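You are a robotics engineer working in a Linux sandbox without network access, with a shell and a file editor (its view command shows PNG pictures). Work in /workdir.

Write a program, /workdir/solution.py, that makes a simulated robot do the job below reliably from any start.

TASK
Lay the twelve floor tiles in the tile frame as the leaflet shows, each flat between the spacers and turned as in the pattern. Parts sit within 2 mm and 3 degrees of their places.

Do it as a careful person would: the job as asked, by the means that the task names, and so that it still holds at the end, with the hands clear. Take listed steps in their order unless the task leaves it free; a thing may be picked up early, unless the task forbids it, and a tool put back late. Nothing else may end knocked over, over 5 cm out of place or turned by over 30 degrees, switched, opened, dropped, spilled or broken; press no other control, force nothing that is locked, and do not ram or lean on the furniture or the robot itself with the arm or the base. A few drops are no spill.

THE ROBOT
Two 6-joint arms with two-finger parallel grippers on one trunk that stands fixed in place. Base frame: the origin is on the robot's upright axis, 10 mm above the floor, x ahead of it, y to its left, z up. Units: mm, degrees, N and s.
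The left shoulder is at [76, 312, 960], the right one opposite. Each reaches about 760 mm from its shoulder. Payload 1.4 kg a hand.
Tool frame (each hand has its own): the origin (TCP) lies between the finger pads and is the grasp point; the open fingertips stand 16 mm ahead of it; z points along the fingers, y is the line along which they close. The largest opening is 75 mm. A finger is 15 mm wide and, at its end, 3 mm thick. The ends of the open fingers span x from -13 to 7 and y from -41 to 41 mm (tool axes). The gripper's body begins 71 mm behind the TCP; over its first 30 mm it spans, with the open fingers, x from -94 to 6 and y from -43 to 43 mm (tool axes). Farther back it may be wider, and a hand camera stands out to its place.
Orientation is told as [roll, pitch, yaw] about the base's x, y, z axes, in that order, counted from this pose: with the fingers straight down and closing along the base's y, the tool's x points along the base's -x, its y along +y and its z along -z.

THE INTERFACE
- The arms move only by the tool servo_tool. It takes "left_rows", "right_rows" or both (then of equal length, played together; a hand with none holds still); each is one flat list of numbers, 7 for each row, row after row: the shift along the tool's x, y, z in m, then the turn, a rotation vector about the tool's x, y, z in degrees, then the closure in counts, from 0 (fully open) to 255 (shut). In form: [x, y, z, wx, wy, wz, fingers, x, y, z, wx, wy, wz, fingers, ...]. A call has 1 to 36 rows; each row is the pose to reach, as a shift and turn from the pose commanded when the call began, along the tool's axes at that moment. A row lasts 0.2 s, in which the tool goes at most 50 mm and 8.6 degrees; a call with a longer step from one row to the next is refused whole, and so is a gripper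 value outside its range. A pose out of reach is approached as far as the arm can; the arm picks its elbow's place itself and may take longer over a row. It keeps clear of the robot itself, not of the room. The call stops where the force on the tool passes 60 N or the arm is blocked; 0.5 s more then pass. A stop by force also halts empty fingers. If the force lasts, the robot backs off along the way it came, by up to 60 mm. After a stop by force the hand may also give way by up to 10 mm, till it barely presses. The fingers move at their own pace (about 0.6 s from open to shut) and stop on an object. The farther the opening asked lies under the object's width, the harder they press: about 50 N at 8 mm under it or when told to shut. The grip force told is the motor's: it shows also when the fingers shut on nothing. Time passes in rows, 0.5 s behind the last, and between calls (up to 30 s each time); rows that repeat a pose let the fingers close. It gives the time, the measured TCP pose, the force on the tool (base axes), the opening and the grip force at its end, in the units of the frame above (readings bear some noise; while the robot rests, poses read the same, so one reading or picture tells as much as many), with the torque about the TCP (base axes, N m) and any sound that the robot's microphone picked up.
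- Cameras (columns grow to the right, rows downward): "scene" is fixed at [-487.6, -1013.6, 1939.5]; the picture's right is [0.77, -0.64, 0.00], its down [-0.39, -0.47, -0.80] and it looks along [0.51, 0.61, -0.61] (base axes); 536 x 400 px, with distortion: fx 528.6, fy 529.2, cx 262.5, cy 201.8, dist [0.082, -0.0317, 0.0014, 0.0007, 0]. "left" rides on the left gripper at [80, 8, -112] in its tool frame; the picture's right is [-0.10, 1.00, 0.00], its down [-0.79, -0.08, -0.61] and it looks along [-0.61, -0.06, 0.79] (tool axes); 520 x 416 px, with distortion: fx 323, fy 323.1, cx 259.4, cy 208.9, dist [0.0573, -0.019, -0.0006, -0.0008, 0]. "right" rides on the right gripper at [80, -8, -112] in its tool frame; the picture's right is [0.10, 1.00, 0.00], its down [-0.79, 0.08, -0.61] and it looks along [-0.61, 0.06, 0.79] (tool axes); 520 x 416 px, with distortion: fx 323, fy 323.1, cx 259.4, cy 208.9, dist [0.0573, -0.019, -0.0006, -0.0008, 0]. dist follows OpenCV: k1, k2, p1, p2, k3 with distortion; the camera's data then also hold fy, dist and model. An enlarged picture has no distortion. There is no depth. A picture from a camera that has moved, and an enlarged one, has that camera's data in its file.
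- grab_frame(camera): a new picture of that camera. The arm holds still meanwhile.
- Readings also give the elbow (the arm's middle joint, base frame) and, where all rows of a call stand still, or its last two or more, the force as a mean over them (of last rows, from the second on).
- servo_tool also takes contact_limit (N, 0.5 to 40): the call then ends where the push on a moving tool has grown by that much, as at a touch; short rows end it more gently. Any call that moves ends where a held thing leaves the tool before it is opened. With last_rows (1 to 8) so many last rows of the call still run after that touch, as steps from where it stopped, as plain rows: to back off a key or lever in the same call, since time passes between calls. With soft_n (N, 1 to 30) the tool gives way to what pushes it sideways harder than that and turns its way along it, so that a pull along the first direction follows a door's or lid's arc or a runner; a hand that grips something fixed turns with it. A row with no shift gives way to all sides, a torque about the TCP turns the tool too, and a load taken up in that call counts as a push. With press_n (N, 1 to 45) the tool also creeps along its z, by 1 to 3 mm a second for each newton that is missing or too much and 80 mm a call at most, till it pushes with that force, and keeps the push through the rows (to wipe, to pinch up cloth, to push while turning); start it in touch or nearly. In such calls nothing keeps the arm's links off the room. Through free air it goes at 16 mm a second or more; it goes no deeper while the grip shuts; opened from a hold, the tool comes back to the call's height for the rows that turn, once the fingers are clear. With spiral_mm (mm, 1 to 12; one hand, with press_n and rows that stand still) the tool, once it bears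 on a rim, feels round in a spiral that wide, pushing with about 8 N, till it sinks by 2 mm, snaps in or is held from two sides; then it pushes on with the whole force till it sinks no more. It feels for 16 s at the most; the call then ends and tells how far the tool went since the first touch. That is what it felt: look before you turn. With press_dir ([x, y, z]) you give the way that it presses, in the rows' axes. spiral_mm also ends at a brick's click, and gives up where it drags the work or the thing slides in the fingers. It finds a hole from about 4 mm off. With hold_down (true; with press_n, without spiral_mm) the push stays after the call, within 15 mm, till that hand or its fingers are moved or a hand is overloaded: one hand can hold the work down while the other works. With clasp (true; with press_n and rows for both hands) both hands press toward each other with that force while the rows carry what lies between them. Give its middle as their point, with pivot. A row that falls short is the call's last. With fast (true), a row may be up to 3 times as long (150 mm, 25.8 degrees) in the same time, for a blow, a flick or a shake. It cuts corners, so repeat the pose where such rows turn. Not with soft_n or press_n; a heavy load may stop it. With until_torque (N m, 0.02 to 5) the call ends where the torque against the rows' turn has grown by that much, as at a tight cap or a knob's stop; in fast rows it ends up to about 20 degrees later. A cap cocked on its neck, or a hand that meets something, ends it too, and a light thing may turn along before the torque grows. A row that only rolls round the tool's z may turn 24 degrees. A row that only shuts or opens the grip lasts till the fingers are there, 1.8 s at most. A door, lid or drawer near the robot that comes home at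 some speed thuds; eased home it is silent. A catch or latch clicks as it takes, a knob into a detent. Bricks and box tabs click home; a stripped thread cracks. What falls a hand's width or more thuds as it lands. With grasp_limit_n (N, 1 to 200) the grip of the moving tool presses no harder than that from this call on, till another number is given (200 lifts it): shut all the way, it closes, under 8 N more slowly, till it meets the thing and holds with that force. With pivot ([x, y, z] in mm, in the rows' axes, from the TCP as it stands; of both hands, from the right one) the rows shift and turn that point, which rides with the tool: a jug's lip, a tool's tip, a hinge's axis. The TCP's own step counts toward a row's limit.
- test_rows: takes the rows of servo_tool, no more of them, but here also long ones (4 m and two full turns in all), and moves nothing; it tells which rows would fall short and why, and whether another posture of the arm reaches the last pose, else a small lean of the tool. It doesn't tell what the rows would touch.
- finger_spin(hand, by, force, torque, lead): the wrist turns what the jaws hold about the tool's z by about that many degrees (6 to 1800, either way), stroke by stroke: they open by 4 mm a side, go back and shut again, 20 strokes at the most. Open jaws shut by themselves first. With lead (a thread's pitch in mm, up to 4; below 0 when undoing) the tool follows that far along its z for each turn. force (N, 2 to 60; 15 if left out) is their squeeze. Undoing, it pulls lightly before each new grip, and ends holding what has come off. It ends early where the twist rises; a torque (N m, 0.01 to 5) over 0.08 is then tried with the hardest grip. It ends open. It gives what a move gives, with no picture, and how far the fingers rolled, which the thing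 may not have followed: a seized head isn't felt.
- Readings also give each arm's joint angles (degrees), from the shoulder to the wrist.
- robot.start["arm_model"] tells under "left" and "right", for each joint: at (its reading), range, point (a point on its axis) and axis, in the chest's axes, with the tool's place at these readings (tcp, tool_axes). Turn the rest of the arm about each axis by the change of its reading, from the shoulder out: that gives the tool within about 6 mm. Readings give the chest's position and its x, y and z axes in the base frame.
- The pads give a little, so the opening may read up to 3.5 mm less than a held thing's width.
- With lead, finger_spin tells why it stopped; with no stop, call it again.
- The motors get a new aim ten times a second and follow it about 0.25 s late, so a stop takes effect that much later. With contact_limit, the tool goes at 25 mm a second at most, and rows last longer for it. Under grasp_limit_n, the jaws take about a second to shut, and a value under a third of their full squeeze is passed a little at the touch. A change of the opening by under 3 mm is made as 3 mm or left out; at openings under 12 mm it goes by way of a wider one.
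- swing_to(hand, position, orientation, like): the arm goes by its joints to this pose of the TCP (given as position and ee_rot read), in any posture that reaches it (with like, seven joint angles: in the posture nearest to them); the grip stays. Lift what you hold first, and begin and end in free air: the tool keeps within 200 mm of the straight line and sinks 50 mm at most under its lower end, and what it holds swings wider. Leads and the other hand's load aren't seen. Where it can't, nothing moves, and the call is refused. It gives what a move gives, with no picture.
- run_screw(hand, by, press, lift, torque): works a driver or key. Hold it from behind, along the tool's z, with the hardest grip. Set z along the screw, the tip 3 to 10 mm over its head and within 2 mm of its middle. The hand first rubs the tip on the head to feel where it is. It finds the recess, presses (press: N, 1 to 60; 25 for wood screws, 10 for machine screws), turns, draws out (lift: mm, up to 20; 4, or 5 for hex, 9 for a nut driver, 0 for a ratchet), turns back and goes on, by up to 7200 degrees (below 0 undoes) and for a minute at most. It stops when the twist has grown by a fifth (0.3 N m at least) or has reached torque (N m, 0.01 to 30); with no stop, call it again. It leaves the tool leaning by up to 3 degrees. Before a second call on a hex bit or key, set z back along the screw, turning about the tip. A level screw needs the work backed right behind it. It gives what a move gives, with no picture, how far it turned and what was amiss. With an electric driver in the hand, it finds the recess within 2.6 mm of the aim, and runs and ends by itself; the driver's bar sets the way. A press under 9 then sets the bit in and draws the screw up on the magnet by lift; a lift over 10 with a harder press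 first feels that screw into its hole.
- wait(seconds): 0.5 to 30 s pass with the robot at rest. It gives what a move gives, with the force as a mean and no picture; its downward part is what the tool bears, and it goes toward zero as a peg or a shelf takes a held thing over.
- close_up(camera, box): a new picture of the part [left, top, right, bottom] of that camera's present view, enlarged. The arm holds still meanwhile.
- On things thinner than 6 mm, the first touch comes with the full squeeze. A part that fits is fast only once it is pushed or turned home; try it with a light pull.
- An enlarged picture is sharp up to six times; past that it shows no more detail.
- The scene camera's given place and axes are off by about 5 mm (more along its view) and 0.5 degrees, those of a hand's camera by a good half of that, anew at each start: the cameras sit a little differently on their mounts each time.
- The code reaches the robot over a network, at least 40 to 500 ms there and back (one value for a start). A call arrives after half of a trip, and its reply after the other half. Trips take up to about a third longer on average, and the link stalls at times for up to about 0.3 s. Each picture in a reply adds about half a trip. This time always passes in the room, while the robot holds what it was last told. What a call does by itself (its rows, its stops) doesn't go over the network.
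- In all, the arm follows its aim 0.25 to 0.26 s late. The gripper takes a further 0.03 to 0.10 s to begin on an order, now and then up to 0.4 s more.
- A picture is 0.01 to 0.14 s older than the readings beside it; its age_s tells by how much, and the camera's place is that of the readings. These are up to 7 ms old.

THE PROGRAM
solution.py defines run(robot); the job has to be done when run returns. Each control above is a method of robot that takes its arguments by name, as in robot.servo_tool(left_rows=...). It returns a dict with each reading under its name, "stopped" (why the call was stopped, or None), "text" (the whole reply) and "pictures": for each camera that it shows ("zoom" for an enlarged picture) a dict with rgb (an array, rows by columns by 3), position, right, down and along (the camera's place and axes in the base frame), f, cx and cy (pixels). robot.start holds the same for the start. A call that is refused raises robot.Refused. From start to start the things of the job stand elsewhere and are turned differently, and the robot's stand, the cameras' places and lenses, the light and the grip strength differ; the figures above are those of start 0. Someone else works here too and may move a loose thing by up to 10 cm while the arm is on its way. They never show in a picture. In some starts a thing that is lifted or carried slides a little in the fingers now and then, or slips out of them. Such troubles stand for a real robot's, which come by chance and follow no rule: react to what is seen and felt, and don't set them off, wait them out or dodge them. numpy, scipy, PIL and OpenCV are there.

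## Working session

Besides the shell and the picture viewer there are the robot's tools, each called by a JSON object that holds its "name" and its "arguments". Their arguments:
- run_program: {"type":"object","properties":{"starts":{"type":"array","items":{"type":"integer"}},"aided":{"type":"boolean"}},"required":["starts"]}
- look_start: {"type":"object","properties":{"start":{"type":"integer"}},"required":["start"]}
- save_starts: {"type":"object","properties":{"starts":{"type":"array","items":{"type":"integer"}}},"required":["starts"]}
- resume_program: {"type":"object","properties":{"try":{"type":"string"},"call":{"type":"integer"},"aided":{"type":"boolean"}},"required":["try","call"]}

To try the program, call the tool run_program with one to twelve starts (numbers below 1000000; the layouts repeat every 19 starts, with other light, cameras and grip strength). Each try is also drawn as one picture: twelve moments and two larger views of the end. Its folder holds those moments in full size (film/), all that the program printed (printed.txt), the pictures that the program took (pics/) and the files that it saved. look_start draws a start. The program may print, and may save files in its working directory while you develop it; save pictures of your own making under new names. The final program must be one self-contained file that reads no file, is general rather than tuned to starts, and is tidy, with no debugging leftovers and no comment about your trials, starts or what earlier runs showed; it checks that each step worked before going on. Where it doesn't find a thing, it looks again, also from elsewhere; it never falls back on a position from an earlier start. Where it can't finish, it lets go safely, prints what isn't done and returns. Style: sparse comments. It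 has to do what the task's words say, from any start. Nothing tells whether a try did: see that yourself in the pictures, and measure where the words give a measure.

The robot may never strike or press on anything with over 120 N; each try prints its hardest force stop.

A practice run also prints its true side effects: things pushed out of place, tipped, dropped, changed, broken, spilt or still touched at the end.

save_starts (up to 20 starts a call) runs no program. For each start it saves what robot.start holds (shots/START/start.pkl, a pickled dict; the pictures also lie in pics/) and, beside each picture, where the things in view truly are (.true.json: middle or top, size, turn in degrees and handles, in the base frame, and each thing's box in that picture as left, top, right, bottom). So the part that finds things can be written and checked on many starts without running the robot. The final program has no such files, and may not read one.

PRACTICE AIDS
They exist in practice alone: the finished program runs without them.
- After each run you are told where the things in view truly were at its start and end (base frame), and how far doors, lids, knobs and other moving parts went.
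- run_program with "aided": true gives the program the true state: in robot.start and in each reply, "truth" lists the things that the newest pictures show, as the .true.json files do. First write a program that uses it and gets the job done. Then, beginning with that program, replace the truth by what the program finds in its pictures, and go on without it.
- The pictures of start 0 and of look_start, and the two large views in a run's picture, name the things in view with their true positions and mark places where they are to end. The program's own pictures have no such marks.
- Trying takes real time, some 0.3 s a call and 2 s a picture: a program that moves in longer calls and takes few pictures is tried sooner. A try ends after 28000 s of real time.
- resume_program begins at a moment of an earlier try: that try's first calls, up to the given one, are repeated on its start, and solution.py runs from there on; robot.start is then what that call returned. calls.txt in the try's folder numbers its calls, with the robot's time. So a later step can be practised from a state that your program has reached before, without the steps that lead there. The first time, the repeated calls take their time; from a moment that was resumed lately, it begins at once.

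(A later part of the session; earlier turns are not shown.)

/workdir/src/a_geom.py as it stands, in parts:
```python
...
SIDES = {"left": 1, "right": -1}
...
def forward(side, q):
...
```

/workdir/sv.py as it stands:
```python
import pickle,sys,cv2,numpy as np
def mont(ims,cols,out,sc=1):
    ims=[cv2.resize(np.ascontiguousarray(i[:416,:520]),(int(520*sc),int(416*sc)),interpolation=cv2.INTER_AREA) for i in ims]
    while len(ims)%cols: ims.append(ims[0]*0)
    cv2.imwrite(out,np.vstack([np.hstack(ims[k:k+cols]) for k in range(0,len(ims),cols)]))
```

```bash
cd /workdir && cat src/e_bench.py src/f_plan.py
```

```text
# ---------------------------------------------------------------- what is known of the bench

ARM_DOUBT = np.array([0.8, 0.7, 1.2, 2, 2.5, 2.5, 8, 5, 6, 0.4, 0.7, 0.01])
LAID_PLAY = (0.7, 0.7, 0.1, 0.05, 0.05, 1)
NEAR_DOUBT, FAR_DOUBT = np.array([6, 6, 3, 1, 1, 1]), np.array([12, 12, 15, 3, 3, 3])


NOTE = []


class Bench:
    """The frame, the tiles, and each arm's errors, which are learnt from views of the frame."""

    def __init__(self, arms):
        self.arms = arms
        self.cells = [Cell(column, row) for row in range(3) for column in range(4)]
        self.loose = []
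        self.frame = None
        self.state = np.zeros(28)
        self.cov = np.diag(np.r_[ARM_DOUBT, ARM_DOUBT, np.full(4, 50)] ** 2)
        for arm in arms:
            self.update(lambda x: (self.tool(arm, x) - arm.reading)[:3, 3], np.full(3, 3.0))

    def tool(self, arm, state):
        x = state[12 * self.arms.index(arm):]
        return forward(arm.side, arm.q + x[:6]) @ moved(np.eye(4), x[6:12])

    def update(self, misfit, noise):
        """One Kalman step toward misfit(state) == 0."""
        error = misfit(self.state)
        H = np.array([misfit(self.state + d) - error for d in np.eye(28) * 0.01]).T * 100
        gain = self.cov @ H.T @ inv(H @ self.cov @ H.T + np.diag(noise ** 2))
        self.state, self.cov = self.state - gain @ error, self.cov - gain @ H @ self.cov
        for arm, x in zip(self.arms, self.state[:24].reshape(2, 12)):
            arm.offsets, arm.flange = x[:6], moved(np.eye(4), x[6:])

    def learn(self, arm, seen, afresh=False):
        """Takes in a sighting of the frame; afresh where it is new or has been moved."""
        def frame(x):
            return pose(x[24:27], rz(x[27]))

        if afresh:
            self.state[24:] = *seen[:3, 3], yaw_of(seen)
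            self.cov[24:], self.cov[:, 24:] = 0, 0
        self.cov[24:, 24:] += np.diag([50, 50, 50, 50] if afresh else [0.3, 0.3, 0, 0.1]) ** 2
        tool_in_frame = inv(seen) @ arm.tool
        self.update(lambda x: gap(frame(x) @ tool_in_frame, self.tool(arm, x)), np.repeat([1, 0.25], 3))
        self.frame = frame(self.state)

    def laid(self):
        return [c for c in self.cells if c.laid is not None]

    def missing(self):
        """How many tiles are neither laid nor known to lie about."""
        open_cells = [c.colour for c in self.cells if c.laid is None]
        return sum(max(0, open_cells.count(c) - sum(t.colour == c for t in self.loose)) for c in COLOURS)

    def on_frame(self, tile):
        return (abs(apply(inv(self.frame) @ tile.pose, TILE_OUTLINE)[:, :2]) < RIM_OUT).all(1).any()

    def covered(self, tile):
        return any(apart(t.pose, tile.pose) < 2 * HALF and t.pose[2, 3] > tile.pose[2, 3] + 4 for t in self.loose)

    def fit_frame(self, view, guesses, doubt, blockers=()):
        """The frame's pose as this view shows it, or None, and how many edge points tell so.
        The poorer the best match so far, the more often the fit starts anew from a jolted pose."""
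        share, matched, best = 0, 0, None
        for k, jolt in enumerate(JOLTS):
            start = guesses[k % len(guesses)] if share < 0.4 or k % 3 < 2 else best
            start = start @ moved(np.eye(4), jolt * doubt * (k >= len(guesses)))
            parts = [Part(FRAME_EDGES)] + [Part(TILE_EDGES[c.colour], c.laid, LAID_PLAY, True) for c in self.laid()]
            reaches = (12, 9, 6, 4, 3, 2, 1, 0.6, 0.6)[3 * (k % 4 < 2):]
            T = fit(view, start, doubt, parts, reaches, blockers)
            count, due = sum(p.matched for p in parts), max(100, sum(p.due for p in parts))
            if count / due > share:
                share, matched, best = count / due, count, T
            if share > 0.9 - 0.0025 * k:
                return best, matched
        return None, 0

    def sight_frame(self, arm, view, blockers=()):
        """Follows the frame from close by; gives its pose where the arm now reckons it."""
        seen, _ = self.fit_frame(view, [self.frame], NEAR_DOUBT, blockers)
        if seen is None or tilt_of(seen) > 4:
            raise FrameLost("the frame is not where it was")
        self.learn(arm, seen, afresh=norm(gap(inv(seen) @ view.tool, inv(self.frame) @ view.tool)[:3]) > 8)
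        correction = arm.tool @ inv(view.tool)
        view.tool, view.pose = arm.tool, correction @ view.pose
        return correction @ seen

    def sight_tiles(self, view, plane, radius):
        """Brings the list of loose tiles up to date within the radius of the plane's origin."""
        found = find_tiles(view, plane, radius, self.loose)
        for tile in list(self.loose):
            others = [t.pose for t in self.loose if t is not tile]
            inside = abs((inv(plane) @ tile.pose)[:2, 3]).max() < radius - 25
            in_sight = inside and view.shows(apply(tile.pose, 1.3 * TILE_OUTLINE), others).mean() > 0.9
            if in_sight or any(apart(tile.pose, t.pose) < 36 for t in found):
                self.loose.remove(tile)
        self.loose += found
        self.drop_laid()
        return [t for t in found if t in self.loose]

    def drop_laid(self):
        """Strikes the tiles that are laid from the list of loose ones."""
        for T in (self.frame @ c.laid for c in self.laid()):
            self.loose = [t for t in self.loose if apart(t.pose, T) > 22 or t.pose[2, 3] > T[2, 3] + 9]

    def seated(self, view, frame, cell):
        """The pose, in the frame, of a tile that lies flat and rightly turned in the cell, or None."""
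        others = [frame @ c.laid for c in self.laid()]
        flat = Part(TILE_EDGES[cell.colour], cell.pose, LAID_PLAY)
        fit(view, frame, RIGID, [flat], (3, 2, 1, 0.6, 0.6), others)
        free = fit_tile(view, cell.colour, frame @ flat.pose, others)
        shift, off = gap(flat.pose, cell.pose), gap(inv(frame) @ free.pose, cell.pose)
        NOTE[:] = off, shift, free.match, flat.matched / max(flat.due, 1), flat.due
        level = free.sure and norm(off[3:5]) < 3.2 and off[2] < 2.2 and flat.matched > 0.7 * flat.due
        if level and norm(shift[:2]) < 2.2 and abs(shift[5]) < 2.8:
            return flat.pose

    def finger_room(self, tile, k, depth):
        """The narrower of the two gaps that the fingers would stand in."""
        things = [apply(t.pose, TILE_OUTLINE) for t in self.loose if t is not tile]
        things += [apply(self.frame @ c.laid, TILE_OUTLINE) for c in self.laid()]
        x, y, z = apply(inv(tile.pose @ pose(rot=rz(90 * k))), np.vstack(things + [apply(self.frame, RIM_OUTLINE)])).T
        return (abs(y[(abs(x) < 13 + depth) & (z > -depth - 0.5)]) - HALF).min(initial=40)

    def neighbours(self, cell):
        """Directions, in the cell's own axes, in which laid tiles adjoin it."""
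        steps = [(inv(cell.pose) @ c.pose)[:3, 3] for c in self.laid()]
        return np.array([s / PITCH for s in steps if 1 < norm(s) < PITCH + 1]).reshape(-1, 3)

    def fingers_in_joints(self, cell, k):
        return round(abs(self.neighbours(cell) @ rz(90 * k)[:, 1]).sum())


class FrameLost(Setback):
    pass
# ---------------------------------------------------------------- planning

DEEP, SHALLOW = 8.0, 4.5
LEANS = (0, 8, 16, 22, 28, 33, 38)
FINGERTIPS = np.array([(x, y, 16) for x in (-5.5, 6.5) for y in (-HALF, HALF)])


def grasp(k, lean, depth=DEEP):
    """The tool's pose on a tile: only the thin fingertips reach down beside it."""
    rot = facing(90 * k, lean)
    p = -rot @ (min(3, lean / 5), 0, 16)
    p[2] = -depth - (FINGERTIPS @ rot.T)[:, 2].min()
    return pose(p, rot)


def effort(arm, T):
    """How awkward it is to work at this pose; infinite where it is out of reach."""
    margin = min(arm.margin(T), arm.margin(raised(T, 50)) + 2)
    if margin < 3:
        return np.inf
    overhang = apply(T, [(-94, y, -71) for y in (-50, 50)])[:, 0].max() - 640
    return 0.15 * max(0, 12 - margin) + 0.03 * max(0, overhang)


def holds(arms, T, failures=()):
    """Every way to hold a tile at this pose, with its cost; what has failed there costs more."""
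    failed = [hold for place, hold in failures if apart(place, T) < 20]
    costs = {(arm, k, lean): effort(arm, T @ grasp(k, lean)) + lean / 25 + (lean / 30) ** 2
             + sum(3 + 3 * (hold[0] is arm) + 6 * (hold[1] == k) for hold in failed)
             for arm in arms for k in range(4) for lean in LEANS}
    return {hold: cost for hold, cost in costs.items() if cost < np.inf}


def plan(bench, cell, spot, failures):
    """The best tile to take next, how to hold it, and where to set it down if it must be turned,
    handed over or cleared off the frame. None where no tile can be brought to the cell."""
    into = {hold: cost + 0.7 * bench.fingers_in_joints(cell, hold[1])
            for hold, cost in holds(bench.arms, bench.frame @ cell.pose, failures).items()}
    yaws = [] if spot is None else range(0, 360, 15)
    stages = [(T, holds(bench.arms, T)) for T in (pose(spot, rz(yaw)) for yaw in yaws)]
    options = []
    for tile in bench.loose:
        fitting = tile.colour == cell.colour
        in_the_way = bench.on_frame(tile) or any(
            bench.covered(t) and apart(t.pose, tile.pose) < 2 * HALF for t in bench.loose)
        if bench.covered(tile) or not (fitting or in_the_way):
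            continue
        rooms = [max(bench.finger_room(tile, k, DEEP), min(8, bench.finger_room(tile, k, SHALLOW))) for k in (0, 1)]
        out = {hold: cost + 0.5 * max(0, 16 - rooms[hold[1] % 2]) + 3 * max(0, 8 - rooms[hold[1] % 2]) - 100 * in_the_way
               for hold, cost in holds(bench.arms, tile.pose, failures).items()}
        options += [(out[hold] + into[hold], tile, hold, None) for hold in out if fitting and hold in into]
        for T, there in stages:
            onward = min((there[hold] + into[hold] for hold in into if hold in there), default=np.inf)
            onward = min(onward, 30) if in_the_way else onward
            options += [(out[hold] + there[hold] + onward + 6, tile, hold, T) for hold in out if hold in there]
    cost, *choice = min(options, key=lambda option: option[0], default=(np.inf,))
    return choice if cost < np.inf else None
```

```bash
cd /workdir && cat src/g_job.py; cat dev/trace.py; cat dev/fault.py
```

```text
# ---------------------------------------------------------------- the job

BENCH_GUESS = 760
FRAME_SEARCH = [(500, 100), (480, 240), (520, -40), (400, 100), (600, 100), (480, 380), (480, -180)]
TILE_SEARCH = [(440, 330), (440, 520), (570, 520), (570, 330), (440, -180), (440, -380), (570, -380), (570, -180),
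               (440, 80), (590, 80), (310, 80), (320, 400), (320, -250), (480, 680), (480, -540)]
PICK_LIMITS = np.array([1.2, 1.2, 0.7, 1.2, 1.2, 1.2])
HOVER_LIMITS = np.array([1.5, 1.5, 3, 1.5, 1.5, 1.5])
CELL_LIMITS = np.array([0.4, 0.4, 2.4, 1.2, 1.2, 0.5])
SPACER_HEIGHT = THICK - SEATED_TOP + SPACER_TOP
UNDERSIDE = pose((0, 0, -THICK))
MOST_STEPS, MOST_SECONDS = 120, 6000


class Job:
    def __init__(self, robot):
        self.arms = [Arm(robot, name) for name in SIDES]
        self.bench = Bench(self.arms)
        self.spot, self.held, self.origin, self.frame_found = None, None, None, False
        self.failures, self.trail, self.given_up, self.rounds = [], [], 0, 0

    # ---- getting about

    def rim_level(self):
        return BENCH_GUESS if self.bench.frame is None else self.bench.frame[2, 3]

    def lifted(self, T):
        return raised(T, max(0, self.rim_level() + 66 - T[2, 3]))

    def travel(self, arm, T):
        stations = [self.lifted(arm.tool), self.lifted(T), T]
        arm.go(*[B for A, B in zip([arm.tool] + stations, stations) if B is T or norm(gap(A, B)) > 2])
        arm.synchronise()
        arm.trim *= 0.7

    def park(self, arm):
        if not arm.parked:
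            self.travel(arm, pose((260, 470 * arm.side, 970), facing(0)))
            arm.parked = True

    def visit(self, arm, T):
        for other in self.arms:
            if other is not arm:
                self.park(other)
        self.travel(arm, T)

    def look_at(self, point, distance=380, swing=0, arms=None):
        """Looks at a point with the first arm that can; gives the arm and the view, or Nones."""
        for arm in arms or sorted(self.arms, key=lambda a: (not a.holding, -a.side * (point[1] + 20))):
            T = arm.viewpoint(np.array(point, float), distance, swing)
            if T is not None:
                self.visit(arm, T)
                return arm, arm.look()
        return None, None

    # ---- finding things

    def calibrate_camera(self, arm):
        best = 0
        for y, lean in ((200, -10), (330, -10), (120, 10)):
            self.visit(arm, pose((270, y * arm.side, 900), facing(0, lean)))
            pictures = []
            for opening in (22, 49, FULL_OPENING):
                arm.grip(opening)
                pictures.append((arm.snap(TIPS), arm.width))
            camera, share = fit_camera(pictures, arm.mount)
            if share > best:
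                arm.camera, best = camera, share
            if share > 0.8:
                break

    def catch_frame(self, arm, view, near, radius):
        """Seeks the frame in a view; gives its pose if most of it shows, and where to look next."""
        score, guesses = guess_frame(view, pose(near), radius)
        if score < 0.15:
            return None, None
        if self.bench.frame is not None:
            guesses = [T @ pose(rot=rz(180 * (T[:2, 0] @ self.bench.frame[:2, 0] < 0))) for T in guesses]
        blockers = [view.tool @ self.held.pose] if arm.holding else []
        seen, matched = self.bench.fit_frame(view, guesses, FAR_DOUBT, blockers)
        if seen is None or tilt_of(seen) > 9:
            return None, guesses[0]
        return seen if matched > 300 else None, seen

    def find_frame(self):
        known = [] if self.bench.frame is None else [self.bench.frame[:2, 3]]
        for swing, place in itertools.product((0, 35), known + FRAME_SEARCH):
            point = (*place, self.rim_level())
            for _ in range(3):
                arm, view = self.look_at(point, swing=swing)
                seen, guess = self.catch_frame(arm, view, point, 240) if arm else (None, None)
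                if seen is not None:
                    self.bench.learn(arm, seen, afresh=True)
                    self.frame_found = True
                    return
                if guess is None:
                    break
                point = guess[:3, 3]
        raise Setback("the frame is nowhere to be seen")

    def calibrate_arm(self, arm):
        for distance, swing in ((380, 0), (300, 50), (300, -50), (260, 0)):
            _, view = self.look_at(self.bench.frame[:3, 3], distance, swing, [arm])
            seen = view and self.catch_frame(arm, view, self.bench.frame[:3, 3], 48)[0]
            if seen is not None:
                self.bench.learn(arm, seen)
        arm.calibrated = True

    def survey(self):
        """Looks for missing tiles, first where one was last handled, and from ever new sides."""
        for (distance, swing), place in itertools.product(((340, 0), (300, 40), (300, -40)), self.trail + TILE_SEARCH):
            if self.bench.missing() <= self.given_up:
                break
            point = (*place, self.rim_level() + 7)
            arm, view = self.look_at(point, distance - 30 * self.rounds, swing + 15 * self.rounds)
            if arm:
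                self.bench.sight_tiles(view, pose(point), 230)
        self.given_up = self.bench.missing()

    def spot_is_free(self, place):
        taken = [apply(self.bench.frame, RIM_OUTLINE)] + [apply(t.pose, 1.6 * TILE_OUTLINE) for t in self.bench.loose]
        return norm(np.vstack(taken)[:, :2] - place[:2], axis=1).min() > 60

    def find_spot(self):
        """A bare patch of bench between the arms, for turning tiles and handing them over."""
        level, self.spot = self.rim_level() - RIM_HEIGHT, None
        for swing, centre in itertools.product((0, 30), ((330, 0), (330, -90), (330, 90), (420, -100))):
            arm, view = self.look_at((*centre, level), 330, swing)
            if not arm:
                continue
            rgb, valid = view.plan(pose((*centre, level)), 80, 2)
            image = np.log(cv2.medianBlur(np.clip(rgb, 1, 255).astype(np.uint8), 9) + 10.0)
            busy = (np.hypot(*np.gradient(image, axis=(0, 1))).max(2) > 0.035) | ~valid
            room = 2 * cv2.distanceTransform(np.pad(~busy, 1).astype(np.uint8), cv2.DIST_L2, 5)[1:-1, 1:-1]
            places = centre + 2 * (np.argwhere(room[::3, ::3] > 55) * 3 - 80)
            for place in sorted(places, key=lambda p: norm(p - (340, 0))):
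                if place[0] >= 250 and self.spot_is_free(place):
                    self.spot = np.array([*place, level + THICK])
                    return

    def sight_held(self, arm, view):
        """Measures how the tile sits between the fingers."""
        laid = [self.bench.frame @ c.laid for c in self.bench.laid()]
        tile = arm.measure(view, self.held.colour, view.tool @ self.held.pose, laid)
        if not (tile.sure and arm.holding):
            raise Setback("the tile is not seen in the fingers")
        self.held.pose = inv(view.tool) @ tile.pose
        return tile.pose

    def sight_cell(self, arm, cell):
        view = arm.look()
        tile = self.sight_held(arm, view)
        return self.bench.sight_frame(arm, view, [tile]) @ cell.pose

    # ---- handling a tile

    def pick(self, tile, hold, depth):
        """Takes the tile up; False where it turns out to lie otherwise than planned."""
        arm, k, lean = hold
        self.trail = [tile.pose[:2, 3]]
        self.failures.append((tile.pose, hold))
        self.visit(arm, raised(tile.pose @ grasp(k, lean), 42))
        found = self.bench.sight_tiles(arm.look(), pose(tile.pose[:3, 3]), 150)
        same = [t for t in found if t.colour == tile.colour and apart(t.pose, tile.pose) < 25
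                and abs(wrap(yaw_of(t.pose) - yaw_of(tile.pose))) < 10]
        if tile in self.bench.loose:
            self.bench.loose.remove(tile)
        if not same or self.bench.covered(same[0]):
            return False
        tile = same[0]
        self.reach_round(arm, tile, k, lean, depth)
        self.held, self.origin = Tile(tile.colour, inv(arm.tool) @ tile.pose), tile.pose
        self.bench.loose.remove(tile)
        arm.grip(0)
        if not arm.holding:
            raise Setback("the fingers shut on something else")
        arm.go(raised(arm.tool, 20), pace=6)
        self.failures.pop()
        return True

    def reach_round(self, arm, tile, k, lean, depth):
        """Brings the open fingers down on either side of the tile, less deep where room is short."""
        depth = max(depth, SHALLOW, key=lambda d: min(8, self.bench.finger_room(tile, k, d)))
        hand, spare = grasp(k, lean, depth), np.clip((self.bench.finger_room(tile, k, depth) - 3) / 2, 0.8, 8)
        arm.grip(2 * (HALF + spare))
        above = tile.pose @ pose((0, 0, depth + 7)) @ hand
        arm.go(above, pace=10)
        if not arm.settle(above, HOVER_LIMITS * min(1, spare / 3)):
            raise Setback("the fingers do not get over the tile")
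        arm.go(tile.pose @ hand, pace=4)
        first = tile.pose
        for _ in range(3):
            if not arm.settle(tile.pose @ hand, PICK_LIMITS):
                break
            seen = arm.measure(arm.look(), tile.colour, tile.pose, [t.pose for t in self.bench.loose if t is not tile])
            if not seen.sure or abs(gap(seen.pose, first)).max() > 9:
                raise Setback("the tile is not between the fingers")
            tile.pose = seen.pose
            if arm.misfit(tile.pose @ hand, PICK_LIMITS, np.eye(4))[0] < 1.5:
                return
        raise Setback("the fingers do not get round the tile")

    def let_go(self, arm, opening):
        arm.grip(opening)
        self.held = None
        arm.sink(-8)
        arm.go(raised(arm.tool, 30), pace=10)
        arm.grip(FULL_OPENING)

    def set_down(self, arm, T):
        """Lowers the tile till the bench bears it."""
        self.visit(arm, raised(T, 25) @ inv(self.held.pose))
        with contextlib.suppress(Setback):
            self.sight_held(arm, arm.look())
        target = T @ inv(self.held.pose)
        arm.go(raised(target, 8), pace=8)
        arm.settle(raised(target, 8), 2 * HOVER_LIMITS)
        for depth in (8, 14, 20):
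            arm.go(raised(target, -depth), pace=3)
            if arm.tool[2, 3] > target[2, 3] - depth + 4:
                break
        self.bench.loose.append(Tile(self.held.colour, arm.tool @ self.held.pose))
        self.let_go(arm, 2 * HALF + 10)

    def lay(self, arm, cell):
        away = -2 * self.bench.neighbours(cell).sum(0)
        self.visit(arm, self.bench.frame @ cell.pose @ pose(away + (0, 0, 34)) @ inv(self.held.pose))
        for outward in (0, 0, 0.5, -0.5):
            seat = self.sight_cell(arm, cell)
            above, beside = (seat @ pose(away + (0, 0, height)) @ inv(self.held.pose) for height in (24, 12))
            if arm.margin(seat @ inv(self.held.pose)) < 0:
                raise Setback("the cell is out of reach with this hold")
            arm.go(above, pace=8)
            arm.settle(above, HOVER_LIMITS)
            arm.go(beside, pace=4)
            if self.insert(arm, cell, outward):
                self.let_go(arm, 2 * HALF + 3)
                return
            arm.sink(-8)
            arm.go(above, pace=6)
        raise Setback("the tile does not go into its cell")

    def insert(self, arm, cell, outward):
        """Centres the tile just over the spacers and sinks it; True if it is then between them."""
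        for attempt in range(5):
            seat = self.sight_cell(arm, cell)
            target = pose(rz(arm.q[0])[:, 0] * outward) @ seat @ pose((0, 0, SPACER_HEIGHT + 5 - THICK))
            point = self.held.pose @ UNDERSIDE
            if arm.misfit(target, CELL_LIMITS, point, 5.7)[0] < 1.3 + 0.1 * attempt:
                break
            arm.settle(target, CELL_LIMITS, point, 5.7)
        else:
            return False
        for extra in (-1.5, 2, 6):
            height = (inv(seat) @ arm.tool @ self.held.pose)[2, 3]
            if height < 3.2:
                break
            arm.sink(height + extra)
        seat = self.sight_cell(arm, cell)
        return apply(inv(seat) @ arm.tool @ self.held.pose, TILE_OUTLINE)[:, 2].max() < SPACER_HEIGHT - 0.3

    def inspect(self, cell):
        """Looks closely at a cell, and counts its tile as laid only if it is seated there."""
        bench, cell.laid, view = self.bench, None, None
        for swing in (0, 40, -40):
            arm, new_view = self.look_at((bench.frame @ cell.pose)[:3, 3], 235, swing,
                                         sorted(self.arms, key=lambda a: a.parked))
            if not arm:
                continue
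            view = new_view
            frame = bench.sight_frame(arm, view, [bench.frame @ cell.pose])
            cell.laid = bench.seated(arm.enlarge(view, frame @ cell.pose), frame, cell)
            if cell.laid is not None:
                bench.drop_laid()
                return True
        if view:
            bench.sight_tiles(view, bench.frame @ cell.pose, 120)
        return False

    # ---- the whole job

    def fill(self, cell):
        """One step toward having the cell filled; False where no tile can be brought to it."""
        bench = self.bench
        seat = bench.frame @ cell.pose
        self.failures = self.failures[-12:]
        if any(t.colour == cell.colour and (abs(gap(t.pose, seat)) < 6).all() for t in bench.loose) and self.inspect(cell):
            return True
        if self.spot is None or not self.spot_is_free(self.spot):
            self.find_spot()
        choice = plan(bench, cell, self.spot, self.failures)
        if choice is None:
            return False
        tile, hold, stage = choice
        tight = stage is None and bench.fingers_in_joints(cell, hold[1])
        if self.pick(tile, hold, SHALLOW if tight else DEEP):
            if stage is None:
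                self.failures.append((seat, hold))
                self.lay(hold[0], cell)
                self.failures.pop()
                self.trail = [seat[:2, 3]]
                self.inspect(cell)
            else:
                self.set_down(hold[0], stage)
        return True

    def free_hands(self):
        """Sets down a tile that is still held, and draws closed fingers clear."""
        for arm in self.arms:
            if arm.holding and self.held:
                if self.spot is None or not self.spot_is_free(self.spot):
                    self.find_spot()
                spot = self.origin[:3, 3] if self.spot is None else self.spot
                places = [pose(spot, rz(yaw)) for yaw in range(0, 360, 15)]
                self.set_down(arm, max(places, key=lambda T: arm.margin(T @ inv(self.held.pose))))
            elif arm.closure:
                self.trail.insert(0, arm.tool[:2, 3])
                self.let_go(arm, arm.width + 4)

    def step(self):
        """Does the next thing that is due; False when there is none."""
        for arm in self.arms:
            if arm.camera is arm.mount:
                self.calibrate_camera(arm)
        if not self.frame_found:
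            self.find_frame()
        self.free_hands()
        for arm in self.arms[::-1]:
            if not arm.calibrated:
                self.calibrate_arm(arm)
        self.survey()
        if any(self.fill(cell) for cell in self.order() if cell.laid is None):
            for cell in self.bench.cells:
                cell.checked = False
            return True
        for cell in self.order():
            if cell.laid is not None and not cell.checked:
                cell.checked = self.inspect(cell)
                if not cell.checked:
                    return True
        self.given_up, self.rounds = 0, self.rounds + 1
        return len(self.bench.laid()) < len(self.bench.cells) and self.rounds < 3

    def order(self):
        """Row by row from the far one, and along each row toward the robot."""
        row_way, column_way = np.sign(self.bench.frame[0, [1, 0]] + 1e-9)
        return sorted(self.bench.cells, key=lambda c: (-row_way * c.row, -column_way * c.column))

    def work(self):
        for _ in range(MOST_STEPS):
            try:
                if max(arm.reply["time_s"] for arm in self.arms) > MOST_SECONDS or not self.step():
                    break
            except Setback as setback:
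                print(f"Setback: {setback}.")
                self.frame_found &= not isinstance(setback, FrameLost)
        for _ in range(3):
            with contextlib.suppress(Setback):
                self.free_hands()
                for arm in self.arms:
                    self.park(arm)
        undone = [f"{c.colour} tile in row {c.row + 1}, column {c.column + 1}" for c in self.bench.cells if c.laid is None]
        print("Not laid, or not seen to be seated: " + "; ".join(undone) if undone else "All twelve tiles are laid.")


def run(robot):
    Job(robot).work()
import pickle, time, traceback, functools
np.set_printoptions(precision=2,suppress=True,linewidth=220,floatmode='fixed')
OUT=open('trace.txt','w'); VIEWS=[]; N={'calls':0}; JOB=[]; DEPTH=[0]
def say(*a):
    print(f"[{N['calls']:4d}]"+' '*DEPTH[0],*a,file=OUT,flush=True)
class Counted:
    def __init__(s,r): s.r=r; s.start=r.start; s.Refused=r.Refused
    def __getattr__(s,n):
        def f(**k):
            N['calls']+=1; assert N['calls']<1800; d=getattr(s.r,n)(**k); N['last']=d
            if d.get('stopped') or 'as far as' in d['text'] or 'sound' in d['text']: say('REPLY',n,d.get('stopped'),[l for l in d['text'].split('\n') if not l.startswith(('left_','right_','chest','time_s'))])
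            return d
        return f
def show(x):
    if isinstance(x,np.ndarray) and x.shape==(4,4): return f"<{x[:3,3]} y{yaw_of(x):.1f} t{tilt_of(x):.1f}>"
    if isinstance(x,Arm): return x.name[0].upper()
    if isinstance(x,Tile): return f"{x.colour}{show(x.pose)} {x.match:.2f}"
    if isinstance(x,Cell): return f"cell{x.column}{x.row}"
    if isinstance(x,View): return f"v{x.n}"
    if isinstance(x,(list,tuple)): return '('+', '.join(map(show,x))+')'
    if isinstance(x,float): return f'{x:.2f}'
    if isinstance(x,(Job,Bench)): return ''
    return str(x)
def wrapf(owner,name,before=True,after=None):
    f=owner[name] if isinstance(owner,dict) else getattr(owner,name)
    def g(*a,**k):
        if before: say(name,*map(show,a))
        DEPTH[0]+=1; c=N['calls']
        try: r=f(*a,**k)
        except Setback as e:
            if name=='step': say('!!',e)
            raise
        finally: DEPTH[0]-=1
        if after: say(' ->',name,after(r,a,k,N['calls']-c))
        return r
    if isinstance(owner,dict): owner[name]=g
    else: setattr(owner,name,g)
_look=Arm.look; _snap=Arm.snap
def snap(s,box):
    p=_snap(s,box); N['pic']=p; N['snaps']=N.get('snaps',0)+1; return p
_enlarge=Arm.enlarge
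def enlarge(s,w,T):
    v=record(s,_enlarge(s,w,T)); VIEWS[-1].update(wide=w.n,at=T); return v
def look(s): return record(s,_look(s))
def record(s,v):
    v.n=N['calls']; j=JOB[0]; p=dict(N['pic']); p.pop('rgb')
    VIEWS.append(dict(n=v.n,tag=N.get('tag'),idx=N['snaps']-1,arm=s.name,pic=p,tool=v.tool,camera=s.camera,width=s.width,gain=np.median(s.gains,axis=0),q=s.q,frame=j.bench.frame,
      laid=[c.laid for c in j.bench.cells],held=j.held and (j.held.colour,j.held.pose),loose=[(t.colour,t.pose) for t in j.bench.loose])); return v
Arm.look=look; Arm.enlarge=enlarge; Arm.snap=snap
G=globals()
def rel(T): return gap(T,np.eye(4))
for n in ('set_down','find_frame','find_spot','fill'):
    if hasattr(Job,n): wrapf(Job,n)
wrapf(Job,'pick',True,lambda r,a,k,c:f"{r} w={a[2][0].width} f={a[2][0].reply[a[2][0].name+'_gripper_force']} calls={c}")
wrapf(Job,'step',False)
wrapf(Job,'insert',False,lambda r,a,k,c:f"{r} calls={c}")
wrapf(Bench,'seated',False,lambda r,a,k,c:f"{show(a[3])} {r is not None} {show(NOTE)}")
wrapf(Job,'sight_cell',False,lambda r,a,k,c:f"off {rel(inv(r)@a[1].tool@a[0].held.pose)} tips {apply(inv(a[0].held.pose),FINGERTIPS)[:,2].min():.1f}")
wrapf(Job,'catch_frame',False,lambda r,a,k,c:show(r))
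wrapf(Bench,'sight_tiles',False,lambda r,a,k,c:f"{len(r)} found, {len(a[0].loose)} loose")
wrapf(Arm,'settle',False,lambda r,a,k,c:f"calls={c} {a[0].misfit(a[1],a[2],a[3] if len(a)>3 else np.eye(4),a[4] if len(a)>4 else 0)[0]:.2f}")
_sink=Arm.sink
def sink(s,d):
    b=s.tool; _sink(s,d); d>0 and say('sink',round(d,1),gap(s.tool,b)[:3])
Arm.sink=sink
wrapf(G,'fit_camera',False,lambda r,a,k,c:f"{r[0][:3,3]-a[1][:3,3]} {r[1]:.2f}")
wrapf(G,'plan',False,lambda r,a,k,c:show(r))
_learn=Bench.learn; OBS=[]
def learn(s,arm,seen,afresh=False):
    OBS.append((N['calls'],arm.name,arm.q,inv(arm.tool)@seen,afresh))
    if s.frame is not None:
        e=gap(s.frame@inv(seen)@arm.tool,arm.tool)
        if afresh or norm(e[:3])>2.5 or norm(e[3:])>1: say('learn',arm.name,afresh,e)
    _learn(s,arm,seen,afresh)
Bench.learn=learn
MOVES=[]; _finish=Arm.finish
import sys
def finish(s,path,goal,way):
    q0,lead,j=s.q,np.array([s.lead(goal,np.full(6,w)) for w in (-1,1)]),JOB[0]
    f=sys._getframe(1); names=[]
    while f and len(names)<6: names.append(f.f_code.co_name); f=f.f_back
    _finish(s,path,goal,way)
    MOVES.append(dict(n=N['calls'],arm=s.name,who=names,q0=q0,goal=goal,way=way,lead=lead,last=path[-1],rows=len(path),q=s.q,hold=s.holding,force=s.reply[s.name+'_force'],
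      h=None if j.held is None or not s.holding else (inv(j.bench.frame)@s.tool@j.held.pose)[2,3]-10))
Arm.finish=finish
_init=Job.__init__
def init(s,robot): JOB.append(s); _init(s,robot)
Job.__init__=init
_run=run
def run(robot):
    t=time.time()
    try: _run(Counted(robot))
    except Exception: say(traceback.format_exc()); print(traceback.format_exc()[-600:])
    finally:
        say('state',JOB[0].bench.state,'spot',JOB[0].spot,'real',round(time.time()-t),'cpu',round(time.process_time()))
        pickle.dump(dict(views=VIEWS,obs=OBS,moves=MOVES),open('log.pkl','wb'))
_lay=Job.lay; F={'n':0}
def lay(s,arm,cell):
    if 'rng' not in F: F['rng']=np.random.default_rng(int(abs(s.bench.frame[0,3])*1000)); F['at']=set(F['rng'].choice(np.arange(2,12),3,replace=False))
    rng=F['rng']; k=len(s.bench.laid())
    if k in F['at']:
        F['at'].remove(k)
        kind=rng.choice(3)
        off=[np.r_[rng.uniform(-45,45,2),50],np.r_[rng.uniform(-12,12,2),28],np.r_[rng.uniform(-3,3,2),22]][kind]
        s.visit(arm,s.bench.frame@cell.pose@pose(off,rz(rng.uniform(-1,1)*(25,6,2)[kind]))@inv(s.held.pose))
        say('FAULT',show(cell),off); print('FAULT',show(cell),off)
        arm.grip(56); arm.grip(0)
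        raise Setback('dropped')
    _lay(s,arm,cell)
Job.lay=lay
```

```bash
cd /workdir && cat mv.py f.sh; ls runs | tail -12; bash f.sh 023_start23 345 380; python3 mv.py 023_start23 352 368
```

```text
from lib import *
M=pickle.load(open(f'runs/{sys.argv[1]}/log.pkl','rb'))['moves']
for m in M:
    if int(sys.argv[2])<=m['n']<=int(sys.argv[3]):
        w=m['way']; ld=np.where(w>0,m['lead'][1],np.where(w<0,m['lead'][0],0))
        print(m['n'],m['who'][0][:2],'want',m['goal']-m['q0'],'got',m['q']-m['q0'],'lead',ld.round(1), m['h'] and round(m['h'],1))
print(m['lead'])
#!/bin/bash
awk -v a=$2 -v b=$3 '{n=substr($0,2,4)+0} n>=a&&n<=b' runs/$1/trace.txt | tr -s ' ' | cut -c1-135
022_start4
022_start6
023_start19
023_start22
023_start23
023_start25
023_start30
023_start31
023_start32
023_start35
023_start36
023_start6
[ 350] -> seated cell30 True ([ 2.29 -0.00 1.23 1.29 -2.16 0.53], [ 1.46 -0.24 -0.04 0.00 -0.00 0.47], 0.88, 0.76, 102)
[ 350] fill cell01
[ 350] -> plan (blue<[417.67 -78.66 766.06] y3.1 t0.7> 0.99, (L, 3, 16), None)
[ 350] pick blue<[417.67 -78.66 766.06] y3.1 t0.7> 0.99 (L, 3, 16) 8.00
[ 354] -> sight_tiles 3 found, 8 loose
[ 356] -> settle calls=0 0.73
[ 367] -> settle calls=10 4.82
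[ 367] !! the fingers do not get round the tile
[ 371] fill cell01
[ 371] -> plan (blue<[456.69 612.08 772.35] y91.6 t1.4> 0.98, (L, 3, 16), None)
[ 371] pick blue<[456.69 612.08 772.35] y91.6 t1.4> 0.98 (L, 3, 16) 8.00
[ 375] -> sight_tiles 2 found, 8 loose
[ 377] -> settle calls=0 0.85
352 go want [-39.62  36.91 -49.93   0.73 -10.66 -40.91] got [-39.57  36.41 -50.07   0.45 -10.94 -40.98] lead [-0.50  1.20  0.00  0.00 -0.90 -0.70] None
356 go want [ 0.71  2.13  1.77 -2.77 -0.87 -1.01] got [ 0.65  1.67  2.17 -2.95 -0.96 -0.80] lead [ 0.40  1.40  0.60 -0.90 -0.80 -0.70] None
357 go want [ 0.02  1.48  1.07 -2.33  0.10 -0.16] got [ 0.05  1.90  1.54 -3.07  0.05 -0.12] lead [ 0.00  1.50  0.40 -0.80  0.00  0.00] None
358 sh want [ 0.00 -0.65  0.00  0.34  0.00  0.00] got [-0.09 -0.75 -0.08  0.55  0.01  0.05] lead [ 0.00 -2.00  0.00  0.60  0.00  0.00] None
359 sh want [ 0.00  0.14  0.00 -0.15  0.25  0.00] got [-0.05  0.06 -0.10  0.04  0.29  0.04] lead [ 0.00  1.40  0.00 -0.60  0.70  0.00] None
360 sh want [ 0.00  0.12  0.00  0.00  0.00 -0.31] got [ 0.01  0.41 -0.10 -0.05  0.02 -0.25] lead [ 0.00  1.40  0.00  0.00  0.00 -0.70] None
361 sh want [ 0.00 -0.23  0.00  0.00  0.00  0.17] got [ 0.04 -0.56  0.01 -0.10 -0.06  0.10] lead [ 0.00 -2.00  0.00  0.00  0.00  0.70] None
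362 sh want [0.00 0.32 0.00 0.13 0.00 0.00] got [-0.03  0.40 -1.12  0.45 -0.01 -0.01] lead [0.00 1.30 0.00 0.50 0.00 0.00] None
363 sh want [0.00 0.48 0.00 0.62 0.07 0.00] got [ 0.10  0.99 -1.50  1.14  0.07 -0.04] lead [0.00 1.30 0.00 0.40 0.70 0.00] None
364 sh want [ 0.00  0.23  0.00  0.72 -0.30  0.00] got [-0.01  0.06 -0.19  0.26 -0.43 -0.02] lead [ 0.00  1.10  0.00  0.20 -0.80  0.00] None
365 sh want [0.00 0.27 0.00 0.62 0.15 0.00] got [-0.03 -0.08  0.29  0.28  0.37  0.02] lead [0.00 1.10 0.00 0.40 0.70 0.00] None
366 sh want [ 0.00  0.21  0.00  0.00 -0.10  0.18] got [ 0.06 -0.05  0.05 -0.07 -0.36 -0.05] lead [ 0.00  1.30  0.00  0.00 -0.70  0.70] None
367 sh want [0.00 0.23 0.00 0.13 0.00 0.00] got [-0.07  0.30 -0.84 -0.03  0.01  0.09] lead [0.00 1.40 0.00 0.50 0.00 0.00] None
[[-0.50 -1.00 -1.23 -0.46 -0.75 -0.60]
 [ 0.45  0.99  0.43  0.71  0.70  0.65]]
```

```bash
cd /workdir && bash f.sh 023_start36 495 530; python3 mv.py 023_start36 500 516
```

```text
[ 500] -> sight_tiles 1 found, 4 loose
[ 504] -> settle calls=2 0.53
[ 515] -> settle calls=10 3.22
[ 515] !! the fingers do not get round the tile
[ 519] fill cell32
[ 519] -> plan (red<[ 344.89 -417.33 773.64] y171.0 t1.1> 0.90, (R, 1, 8), None)
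[ 519] pick red<[ 344.89 -417.33 773.64] y171.0 t1.1> 0.90 (R, 1, 8) 8.00
[ 526] -> sight_tiles 1 found, 4 loose
[ 528] -> settle calls=0 0.85
[ 529] -> settle calls=0 0.75
502 go want [ 0.23  1.96  2.07 -3.38  0.73 -0.52] got [ 0.25  1.57  1.73 -2.89  0.68 -0.55] lead [ 0.00  1.20  0.50 -0.60  0.70 -0.60] None
503 sh want [ 0.00  0.57  0.00 -0.22  0.00  0.00] got [ 0.02  0.12  0.06 -0.48  0.00 -0.02] lead [ 0.00  1.40  0.00 -0.80  0.00  0.00] None
504 sh want [0.00 0.41 0.00 0.21 0.00 0.08] got [-0.02  0.06  0.28 -0.04 -0.00  0.12] lead [0.00 1.50 0.00 0.60 0.00 0.60] None
505 go want [-0.02  1.25  1.42 -2.43  0.05 -0.07] got [-0.08  1.64  1.33 -2.37 -0.01 -0.02] lead [ 0.00  1.70  0.70 -0.70  0.00  0.00] None
506 sh want [ 0.00 -0.34  0.00  0.00  0.21  0.00] got [-0.06 -0.53  0.03 -0.00  0.11  0.06] lead [ 0.00 -2.10  0.00  0.00  0.70  0.00] None
507 sh want [0.00 0.17 0.00 0.00 0.26 0.00] got [-0.04  0.71 -0.18  0.18  0.39  0.04] lead [0.00 1.50 0.00 0.00 0.70 0.00] None
508 sh want [ 0.16 -0.44  0.00  0.00 -0.44 -0.15] got [ 0.12 -1.13  0.03 -0.01 -0.48 -0.12] lead [ 0.50 -2.00  0.00  0.00 -0.70 -0.60] None
509 sh want [0.00 0.68 0.00 0.00 0.16 0.00] got [ 0.03  0.56 -0.12  0.16  0.29 -0.03] lead [0.00 1.30 0.00 0.00 0.70 0.00] None
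510 sh want [ 0.00  0.18  0.00 -0.14 -0.20  0.00] got [ 0.09  0.64 -0.21  0.17 -0.31  0.01] lead [ 0.00  1.40  0.00 -0.70 -0.70  0.00] None
511 sh want [ 0.00 -0.35  0.00 -0.14 -0.10  0.00] got [ 0.02 -0.03 -0.18  0.01 -0.30 -0.02] lead [ 0.00 -1.80  0.00 -0.80 -0.60  0.00] None
512 sh want [ 0.00 -0.22  0.00  0.00  0.14  0.00] got [-0.05  0.06 -1.36  0.31  0.32  0.05] lead [ 0.00 -2.00  0.00  0.00  0.60  0.00] None
513 sh want [0.00 0.45 0.00 0.74 0.00 0.00] got [ 0.01  0.42 -0.70  1.38 -0.02 -0.01] lead [0.00 1.20 0.00 0.70 0.00 0.00] None
514 sh want [ 0.00  0.41  0.00 -0.10  0.00  0.00] got [-0.10  0.68 -1.03  0.15  0.00  0.00] lead [ 0.00  1.20  0.00 -0.90  0.00  0.00] None
515 sh want [0.00 0.28 0.00 0.54 0.20 0.00] got [ 0.03 -0.19  0.32  0.17  0.20 -0.03] lead [0.00 1.10 0.00 0.50 0.60 0.00] None
[[-0.49 -1.27 -1.17 -0.59 -0.74 -0.59]
 [ 0.45  1.06  0.63  0.69  0.71  0.64]]
```

```bash
cd /workdir && cat lib.py; cat > mv4.py <<'E'
from lib import *
M=pickle.load(open(f'runs/{sys.argv[1]}/log.pkl','rb'))['moves']
for m in M:
    if int(sys.argv[2])<=m['n']<=int(sys.argv[3]):
        T=forward(SIDES[m['arm']],m['q'])
        print(m['n'],m['who'][0][:2],'q',m['q'].round(1),'cmd-q',(m['last']-m['q']).round(1),'tcp',T[:3,3].round(1),'F',m['force'])
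E
python3 mv4.py 023_start23 352 368; python3 mv4.py 023_start36 500 516; bash f.sh 023_start36 490 500
```

```text
import glob,pickle,sys,json,time
for f in sorted(glob.glob('/workdir/src/[a-h]_*.py')): exec(compile(open(f).read(),f,'exec'))
from sv import mont
np.set_printoptions(precision=2,suppress=True,linewidth=200,floatmode='fixed')
def truth(s):
    out={}
    for f in sorted(glob.glob(f'/workdir/shots/{s}/pics/*.true.json')):
        for t in json.load(open(f))['things']: out[(t['name'],*t['centre'][:2])]=t
    return list(out.values())
def dots(im,view,pts,c=(0,255,0),r=0):
    for p in view.project(pts)[0]:
        if abs(p).max()<2000: cv2.circle(im,(int(round(p[0])),int(round(p[1]))),r,c,-1)
def bgr(view): return np.clip(view.rgb[...,::-1],0,255).astype(np.uint8).copy()
class Run:
    def __init__(s,d):
        s.d=d if d.startswith('runs') else 'runs/'+d; L=pickle.load(open(s.d+'/log.pkl','rb')); s.V={v['n']:v for v in L['views']}; s.obs=L['obs']
        import os,shutil
        k='keep/'+s.d[5:]
        if not os.path.exists(k): os.makedirs('keep',exist_ok=True); shutil.move(s.d+'/pics',k)
        s.files=sorted(glob.glob(k+'/*_zoom.png'),key=lambda f:int(f.split('/')[-1].split('_')[0]))
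        for i,v in enumerate(L['views']): v.setdefault('idx',i+6)
    def view(s,n):
        e=s.V[n]; p=dict(e['pic'],rgb=cv2.imread(s.files[e['idx']])[...,::-1])
        v=View(p,e['tool'],e['camera'],e['width'],e['gain']); b=Bench.__new__(Bench); b.cells=[Cell(c,r) for r in range(3) for c in range(4)]
        for c,l in zip(b.cells,e['laid']): c.laid=l
        b.frame=e['frame']; b.loose=[Tile(c,T) for c,T in e['loose']]
        return v,b,e
def overlay(v,items,sc=2,box=None):
    im=cv2.resize(bgr(v),None,fx=sc,fy=sc,interpolation=cv2.INTER_CUBIC)
    for edges,T,bl in items:
        P,px,n,due=v.find_edges(edges,T,2,bl); eye=apply(inv(T),v.pose[:3,3]); E=edges[(edges[:,11:].reshape(-1,2,4)@(*eye,-1)>0).all(1)]
        if len(E):
            E=E[v.shows(apply(T,E[:,:3]),bl)]
            for p in v.project(apply(T,E[:,:3]))[0]: cv2.circle(im,tuple(int(round(x)) for x in (p+.5)*sc-.5),1,(255,0,255),-1)
        at=v.project(apply(T,P))[0]; m=((px-at)*n).sum(1)
        for p in at[abs(m)<.9]: cv2.circle(im,tuple(int(round(x)) for x in (p+.5)*sc-.5),1,(0,255,0),-1)
    return im if box is None else im[box[1]*sc:box[3]*sc,box[0]*sc:box[2]*sc]
def grid(ims,cols,out='v/tmp.png'):
    ims=list(ims)
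    while len(ims)%cols: ims.append(ims[0]*0)
    cv2.imwrite(out,np.vstack([np.hstack(ims[k:k+cols]) for k in range(0,len(ims),cols)]))
352 go q [-46.60  60.40  49.40  56.90 -11.30 -42.30] cmd-q [-0.50  1.70  0.70 -0.60 -0.60 -0.60] tcp [417.50 -84.00 820.00] F [2.0, -1.7, 0.4]
356 go q [-46.20  62.10  51.20  54.10 -12.20 -43.00] cmd-q [ 0.50  1.80  0.20 -0.70 -0.70 -0.90] tcp [418.50 -81.90 797.80] F [-5.8, 5.7, -1.3]
357 go q [-46.10  64.00  52.80  51.00 -12.20 -43.10] cmd-q [-0.00  1.10 -0.10 -0.10  0.70 -0.80] tcp [418.60 -81.10 775.00] F [-0.5, 0.4, -1.4]
358 sh q [-46.20  63.20  52.70  51.50 -12.10 -43.10] cmd-q [ 0.10 -1.90 -0.40  0.40 -0.10 -0.10] tcp [418.30 -82.00 781.80] F [0.1, -0.1, -1.0]
359 sh q [-46.30  63.30  52.60  51.60 -11.90 -43.00] cmd-q [ 0.00  1.50 -0.40 -0.80  0.60 -0.10] tcp [418.70 -81.80 781.70] F [1.3, -2.4, 0.0]
360 sh q [-46.30  63.70  52.50  51.50 -11.80 -43.30] cmd-q [-0.00  1.10 -0.40 -0.00 -0.10 -0.80] tcp [418.60 -81.30 778.60] F [-0.6, 1.5, -0.7]
361 sh q [-46.20  63.10  52.50  51.40 -11.90 -43.20] cmd-q [-0.10 -1.70 -0.50  0.00 -0.00  0.70] tcp [420.10 -82.70 783.50] F [-4.1, 4.3, -1.5]
362 sh q [-46.20  63.50  51.40  51.90 -11.90 -43.20] cmd-q [ 0.00  1.20  0.60  0.20 -0.10 -0.00] tcp [421.70 -84.80 785.10] F [-5.7, 5.2, -0.6]
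363 sh q [-46.10  64.50  49.90  53.00 -11.80 -43.20] cmd-q [-0.10  0.80  1.00 -0.10  0.70  0.00] tcp [422.40 -83.80 782.90] F [4.9, -5.2, 0.4]
364 sh q [-46.20  64.60  49.70  53.30 -12.30 -43.20] cmd-q [-0.00  1.20 -0.30  0.70 -0.70 -0.00] tcp [421.20 -84.50 783.20] F [-4.3, 3.7, 0.3]
365 sh q [-46.20  64.50  50.00  53.60 -11.90 -43.20] cmd-q [ 0.00  1.50 -0.80  0.70  0.40 -0.10] tcp [420.10 -82.20 782.40] F [4.3, -5.0, 0.3]
366 sh q [-46.10  64.50  50.00  53.50 -12.30 -43.30] cmd-q [-0.10  1.50 -0.60  0.00 -0.50  0.90] tcp [419.90 -82.70 782.70] F [-2.5, 2.9, -0.8]
367 sh q [-46.20  64.80  49.20  53.50 -12.20 -43.20] cmd-q [ 0.00  1.30  0.30  0.70 -0.00 -0.10] tcp [421.80 -85.60 784.00] F [-0.2, 0.1, 0.3]
502 go q [-7.10 64.20 48.10 66.70  0.40  0.80] cmd-q [ 0.50  1.60  0.90 -1.10  0.70 -0.60] tcp [523.80 242.80 796.40] F [-10.5, 0.9, -1.8]
503 sh q [-7.10 64.30 48.20 66.20  0.40  0.80] cmd-q [-0.00  1.80 -0.30 -0.50 -0.00  0.00] tcp [525.20 242.80 794.90] F [-1.7, 0.3, -0.1]
504 sh q [-7.10 64.40 48.40 66.20  0.40  0.90] cmd-q [ 0.00  1.90 -0.50  0.90 -0.00  0.60] tcp [523.80 242.70 793.40] F [-3.0, -0.1, 0.1]
505 go q [-7.20 66.00 49.80 63.80  0.40  0.90] cmd-q [ 0.10  1.30  0.80 -0.70  0.10 -0.00] tcp [522.00 242.30 774.10] F [-0.7, 0.0, 0.0]
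506 sh q [-7.20 65.50 49.80 63.80  0.50  0.90] cmd-q [ 0.10 -1.90 -0.20  0.00  0.80 -0.10] tcp [523.50 241.90 778.10] F [-3.1, 1.1, 0.1]
507 sh q [-7.30 66.20 49.60 64.00  0.90  1.00] cmd-q [ 0.10  1.00 -0.00 -0.20  0.60 -0.00] tcp [521.50 242.90 773.40] F [-8.2, 1.2, -1.1]
508 sh q [-7.20 65.10 49.60 64.00  0.40  0.90] cmd-q [ 0.50 -1.30 -0.20  0.00 -0.60 -0.60] tcp [524.90 242.10 782.10] F [2.7, 0.7, 0.2]
509 sh q [-7.10 65.60 49.50 64.20  0.70  0.80] cmd-q [-0.00  1.50 -0.10 -0.10  0.50  0.00] tcp [523.20 243.40 778.30] F [-4.1, 0.7, -1.0]
510 sh q [-7.10 66.30 49.30 64.30  0.40  0.90] cmd-q [-0.10  0.90  0.00 -1.00 -0.60 -0.00] tcp [521.50 243.40 774.20] F [-5.9, 0.9, -0.5]
511 sh q [-7.00 66.20 49.10 64.30  0.10  0.80] cmd-q [-0.00 -2.20 -0.00 -1.00 -0.40  0.00] tcp [522.40 242.60 775.10] F [-2.7, 0.6, -0.8]
512 sh q [-7.10 66.30 47.80 64.60  0.40  0.90] cmd-q [ 0.10 -2.20  1.20 -0.40  0.40 -0.10] tcp [527.80 242.40 779.80] F [3.7, -0.8, -1.1]
513 sh q [-7.10 66.70 47.10 66.00  0.40  0.90] cmd-q [0.00 1.20 0.50 0.10 0.00 0.00] tcp [524.20 242.90 780.00] F [1.8, -0.8, -0.2]
514 sh q [-7.20 67.40 46.00 66.20  0.40  0.90] cmd-q [ 0.10  0.90  0.80 -1.10 -0.00 -0.00] tcp [526.40 241.80 778.50] F [-2.2, -0.1, -0.2]
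515 sh q [-7.10 67.20 46.40 66.30  0.60  0.80] cmd-q [-0.00  1.60 -0.50  0.90  0.60  0.00] tcp [524.80 242.80 779.00] F [-6.7, 0.8, 0.2]
[ 492] learn right False [-2.39 -0.81 -0.40 0.10 -0.07 -0.17]
[ 493] -> seated cell01 True ([-0.40 0.59 -0.32 -0.47 0.21 -0.12], [-0.47 0.67 -0.02 -0.01 0.01 -0.00], 0.99, 0.98, 101)
[ 493] fill cell32
[ 493] -> plan (red<[518.84 236.21 766.50] y-96.9 t1.1> 0.90, (L, 1, 0), None)
[ 493] pick red<[518.84 236.21 766.50] y-96.9 t1.1> 0.90 (L, 1, 0) 8.00
[ 500] -> sight_tiles 1 found, 4 loose
```

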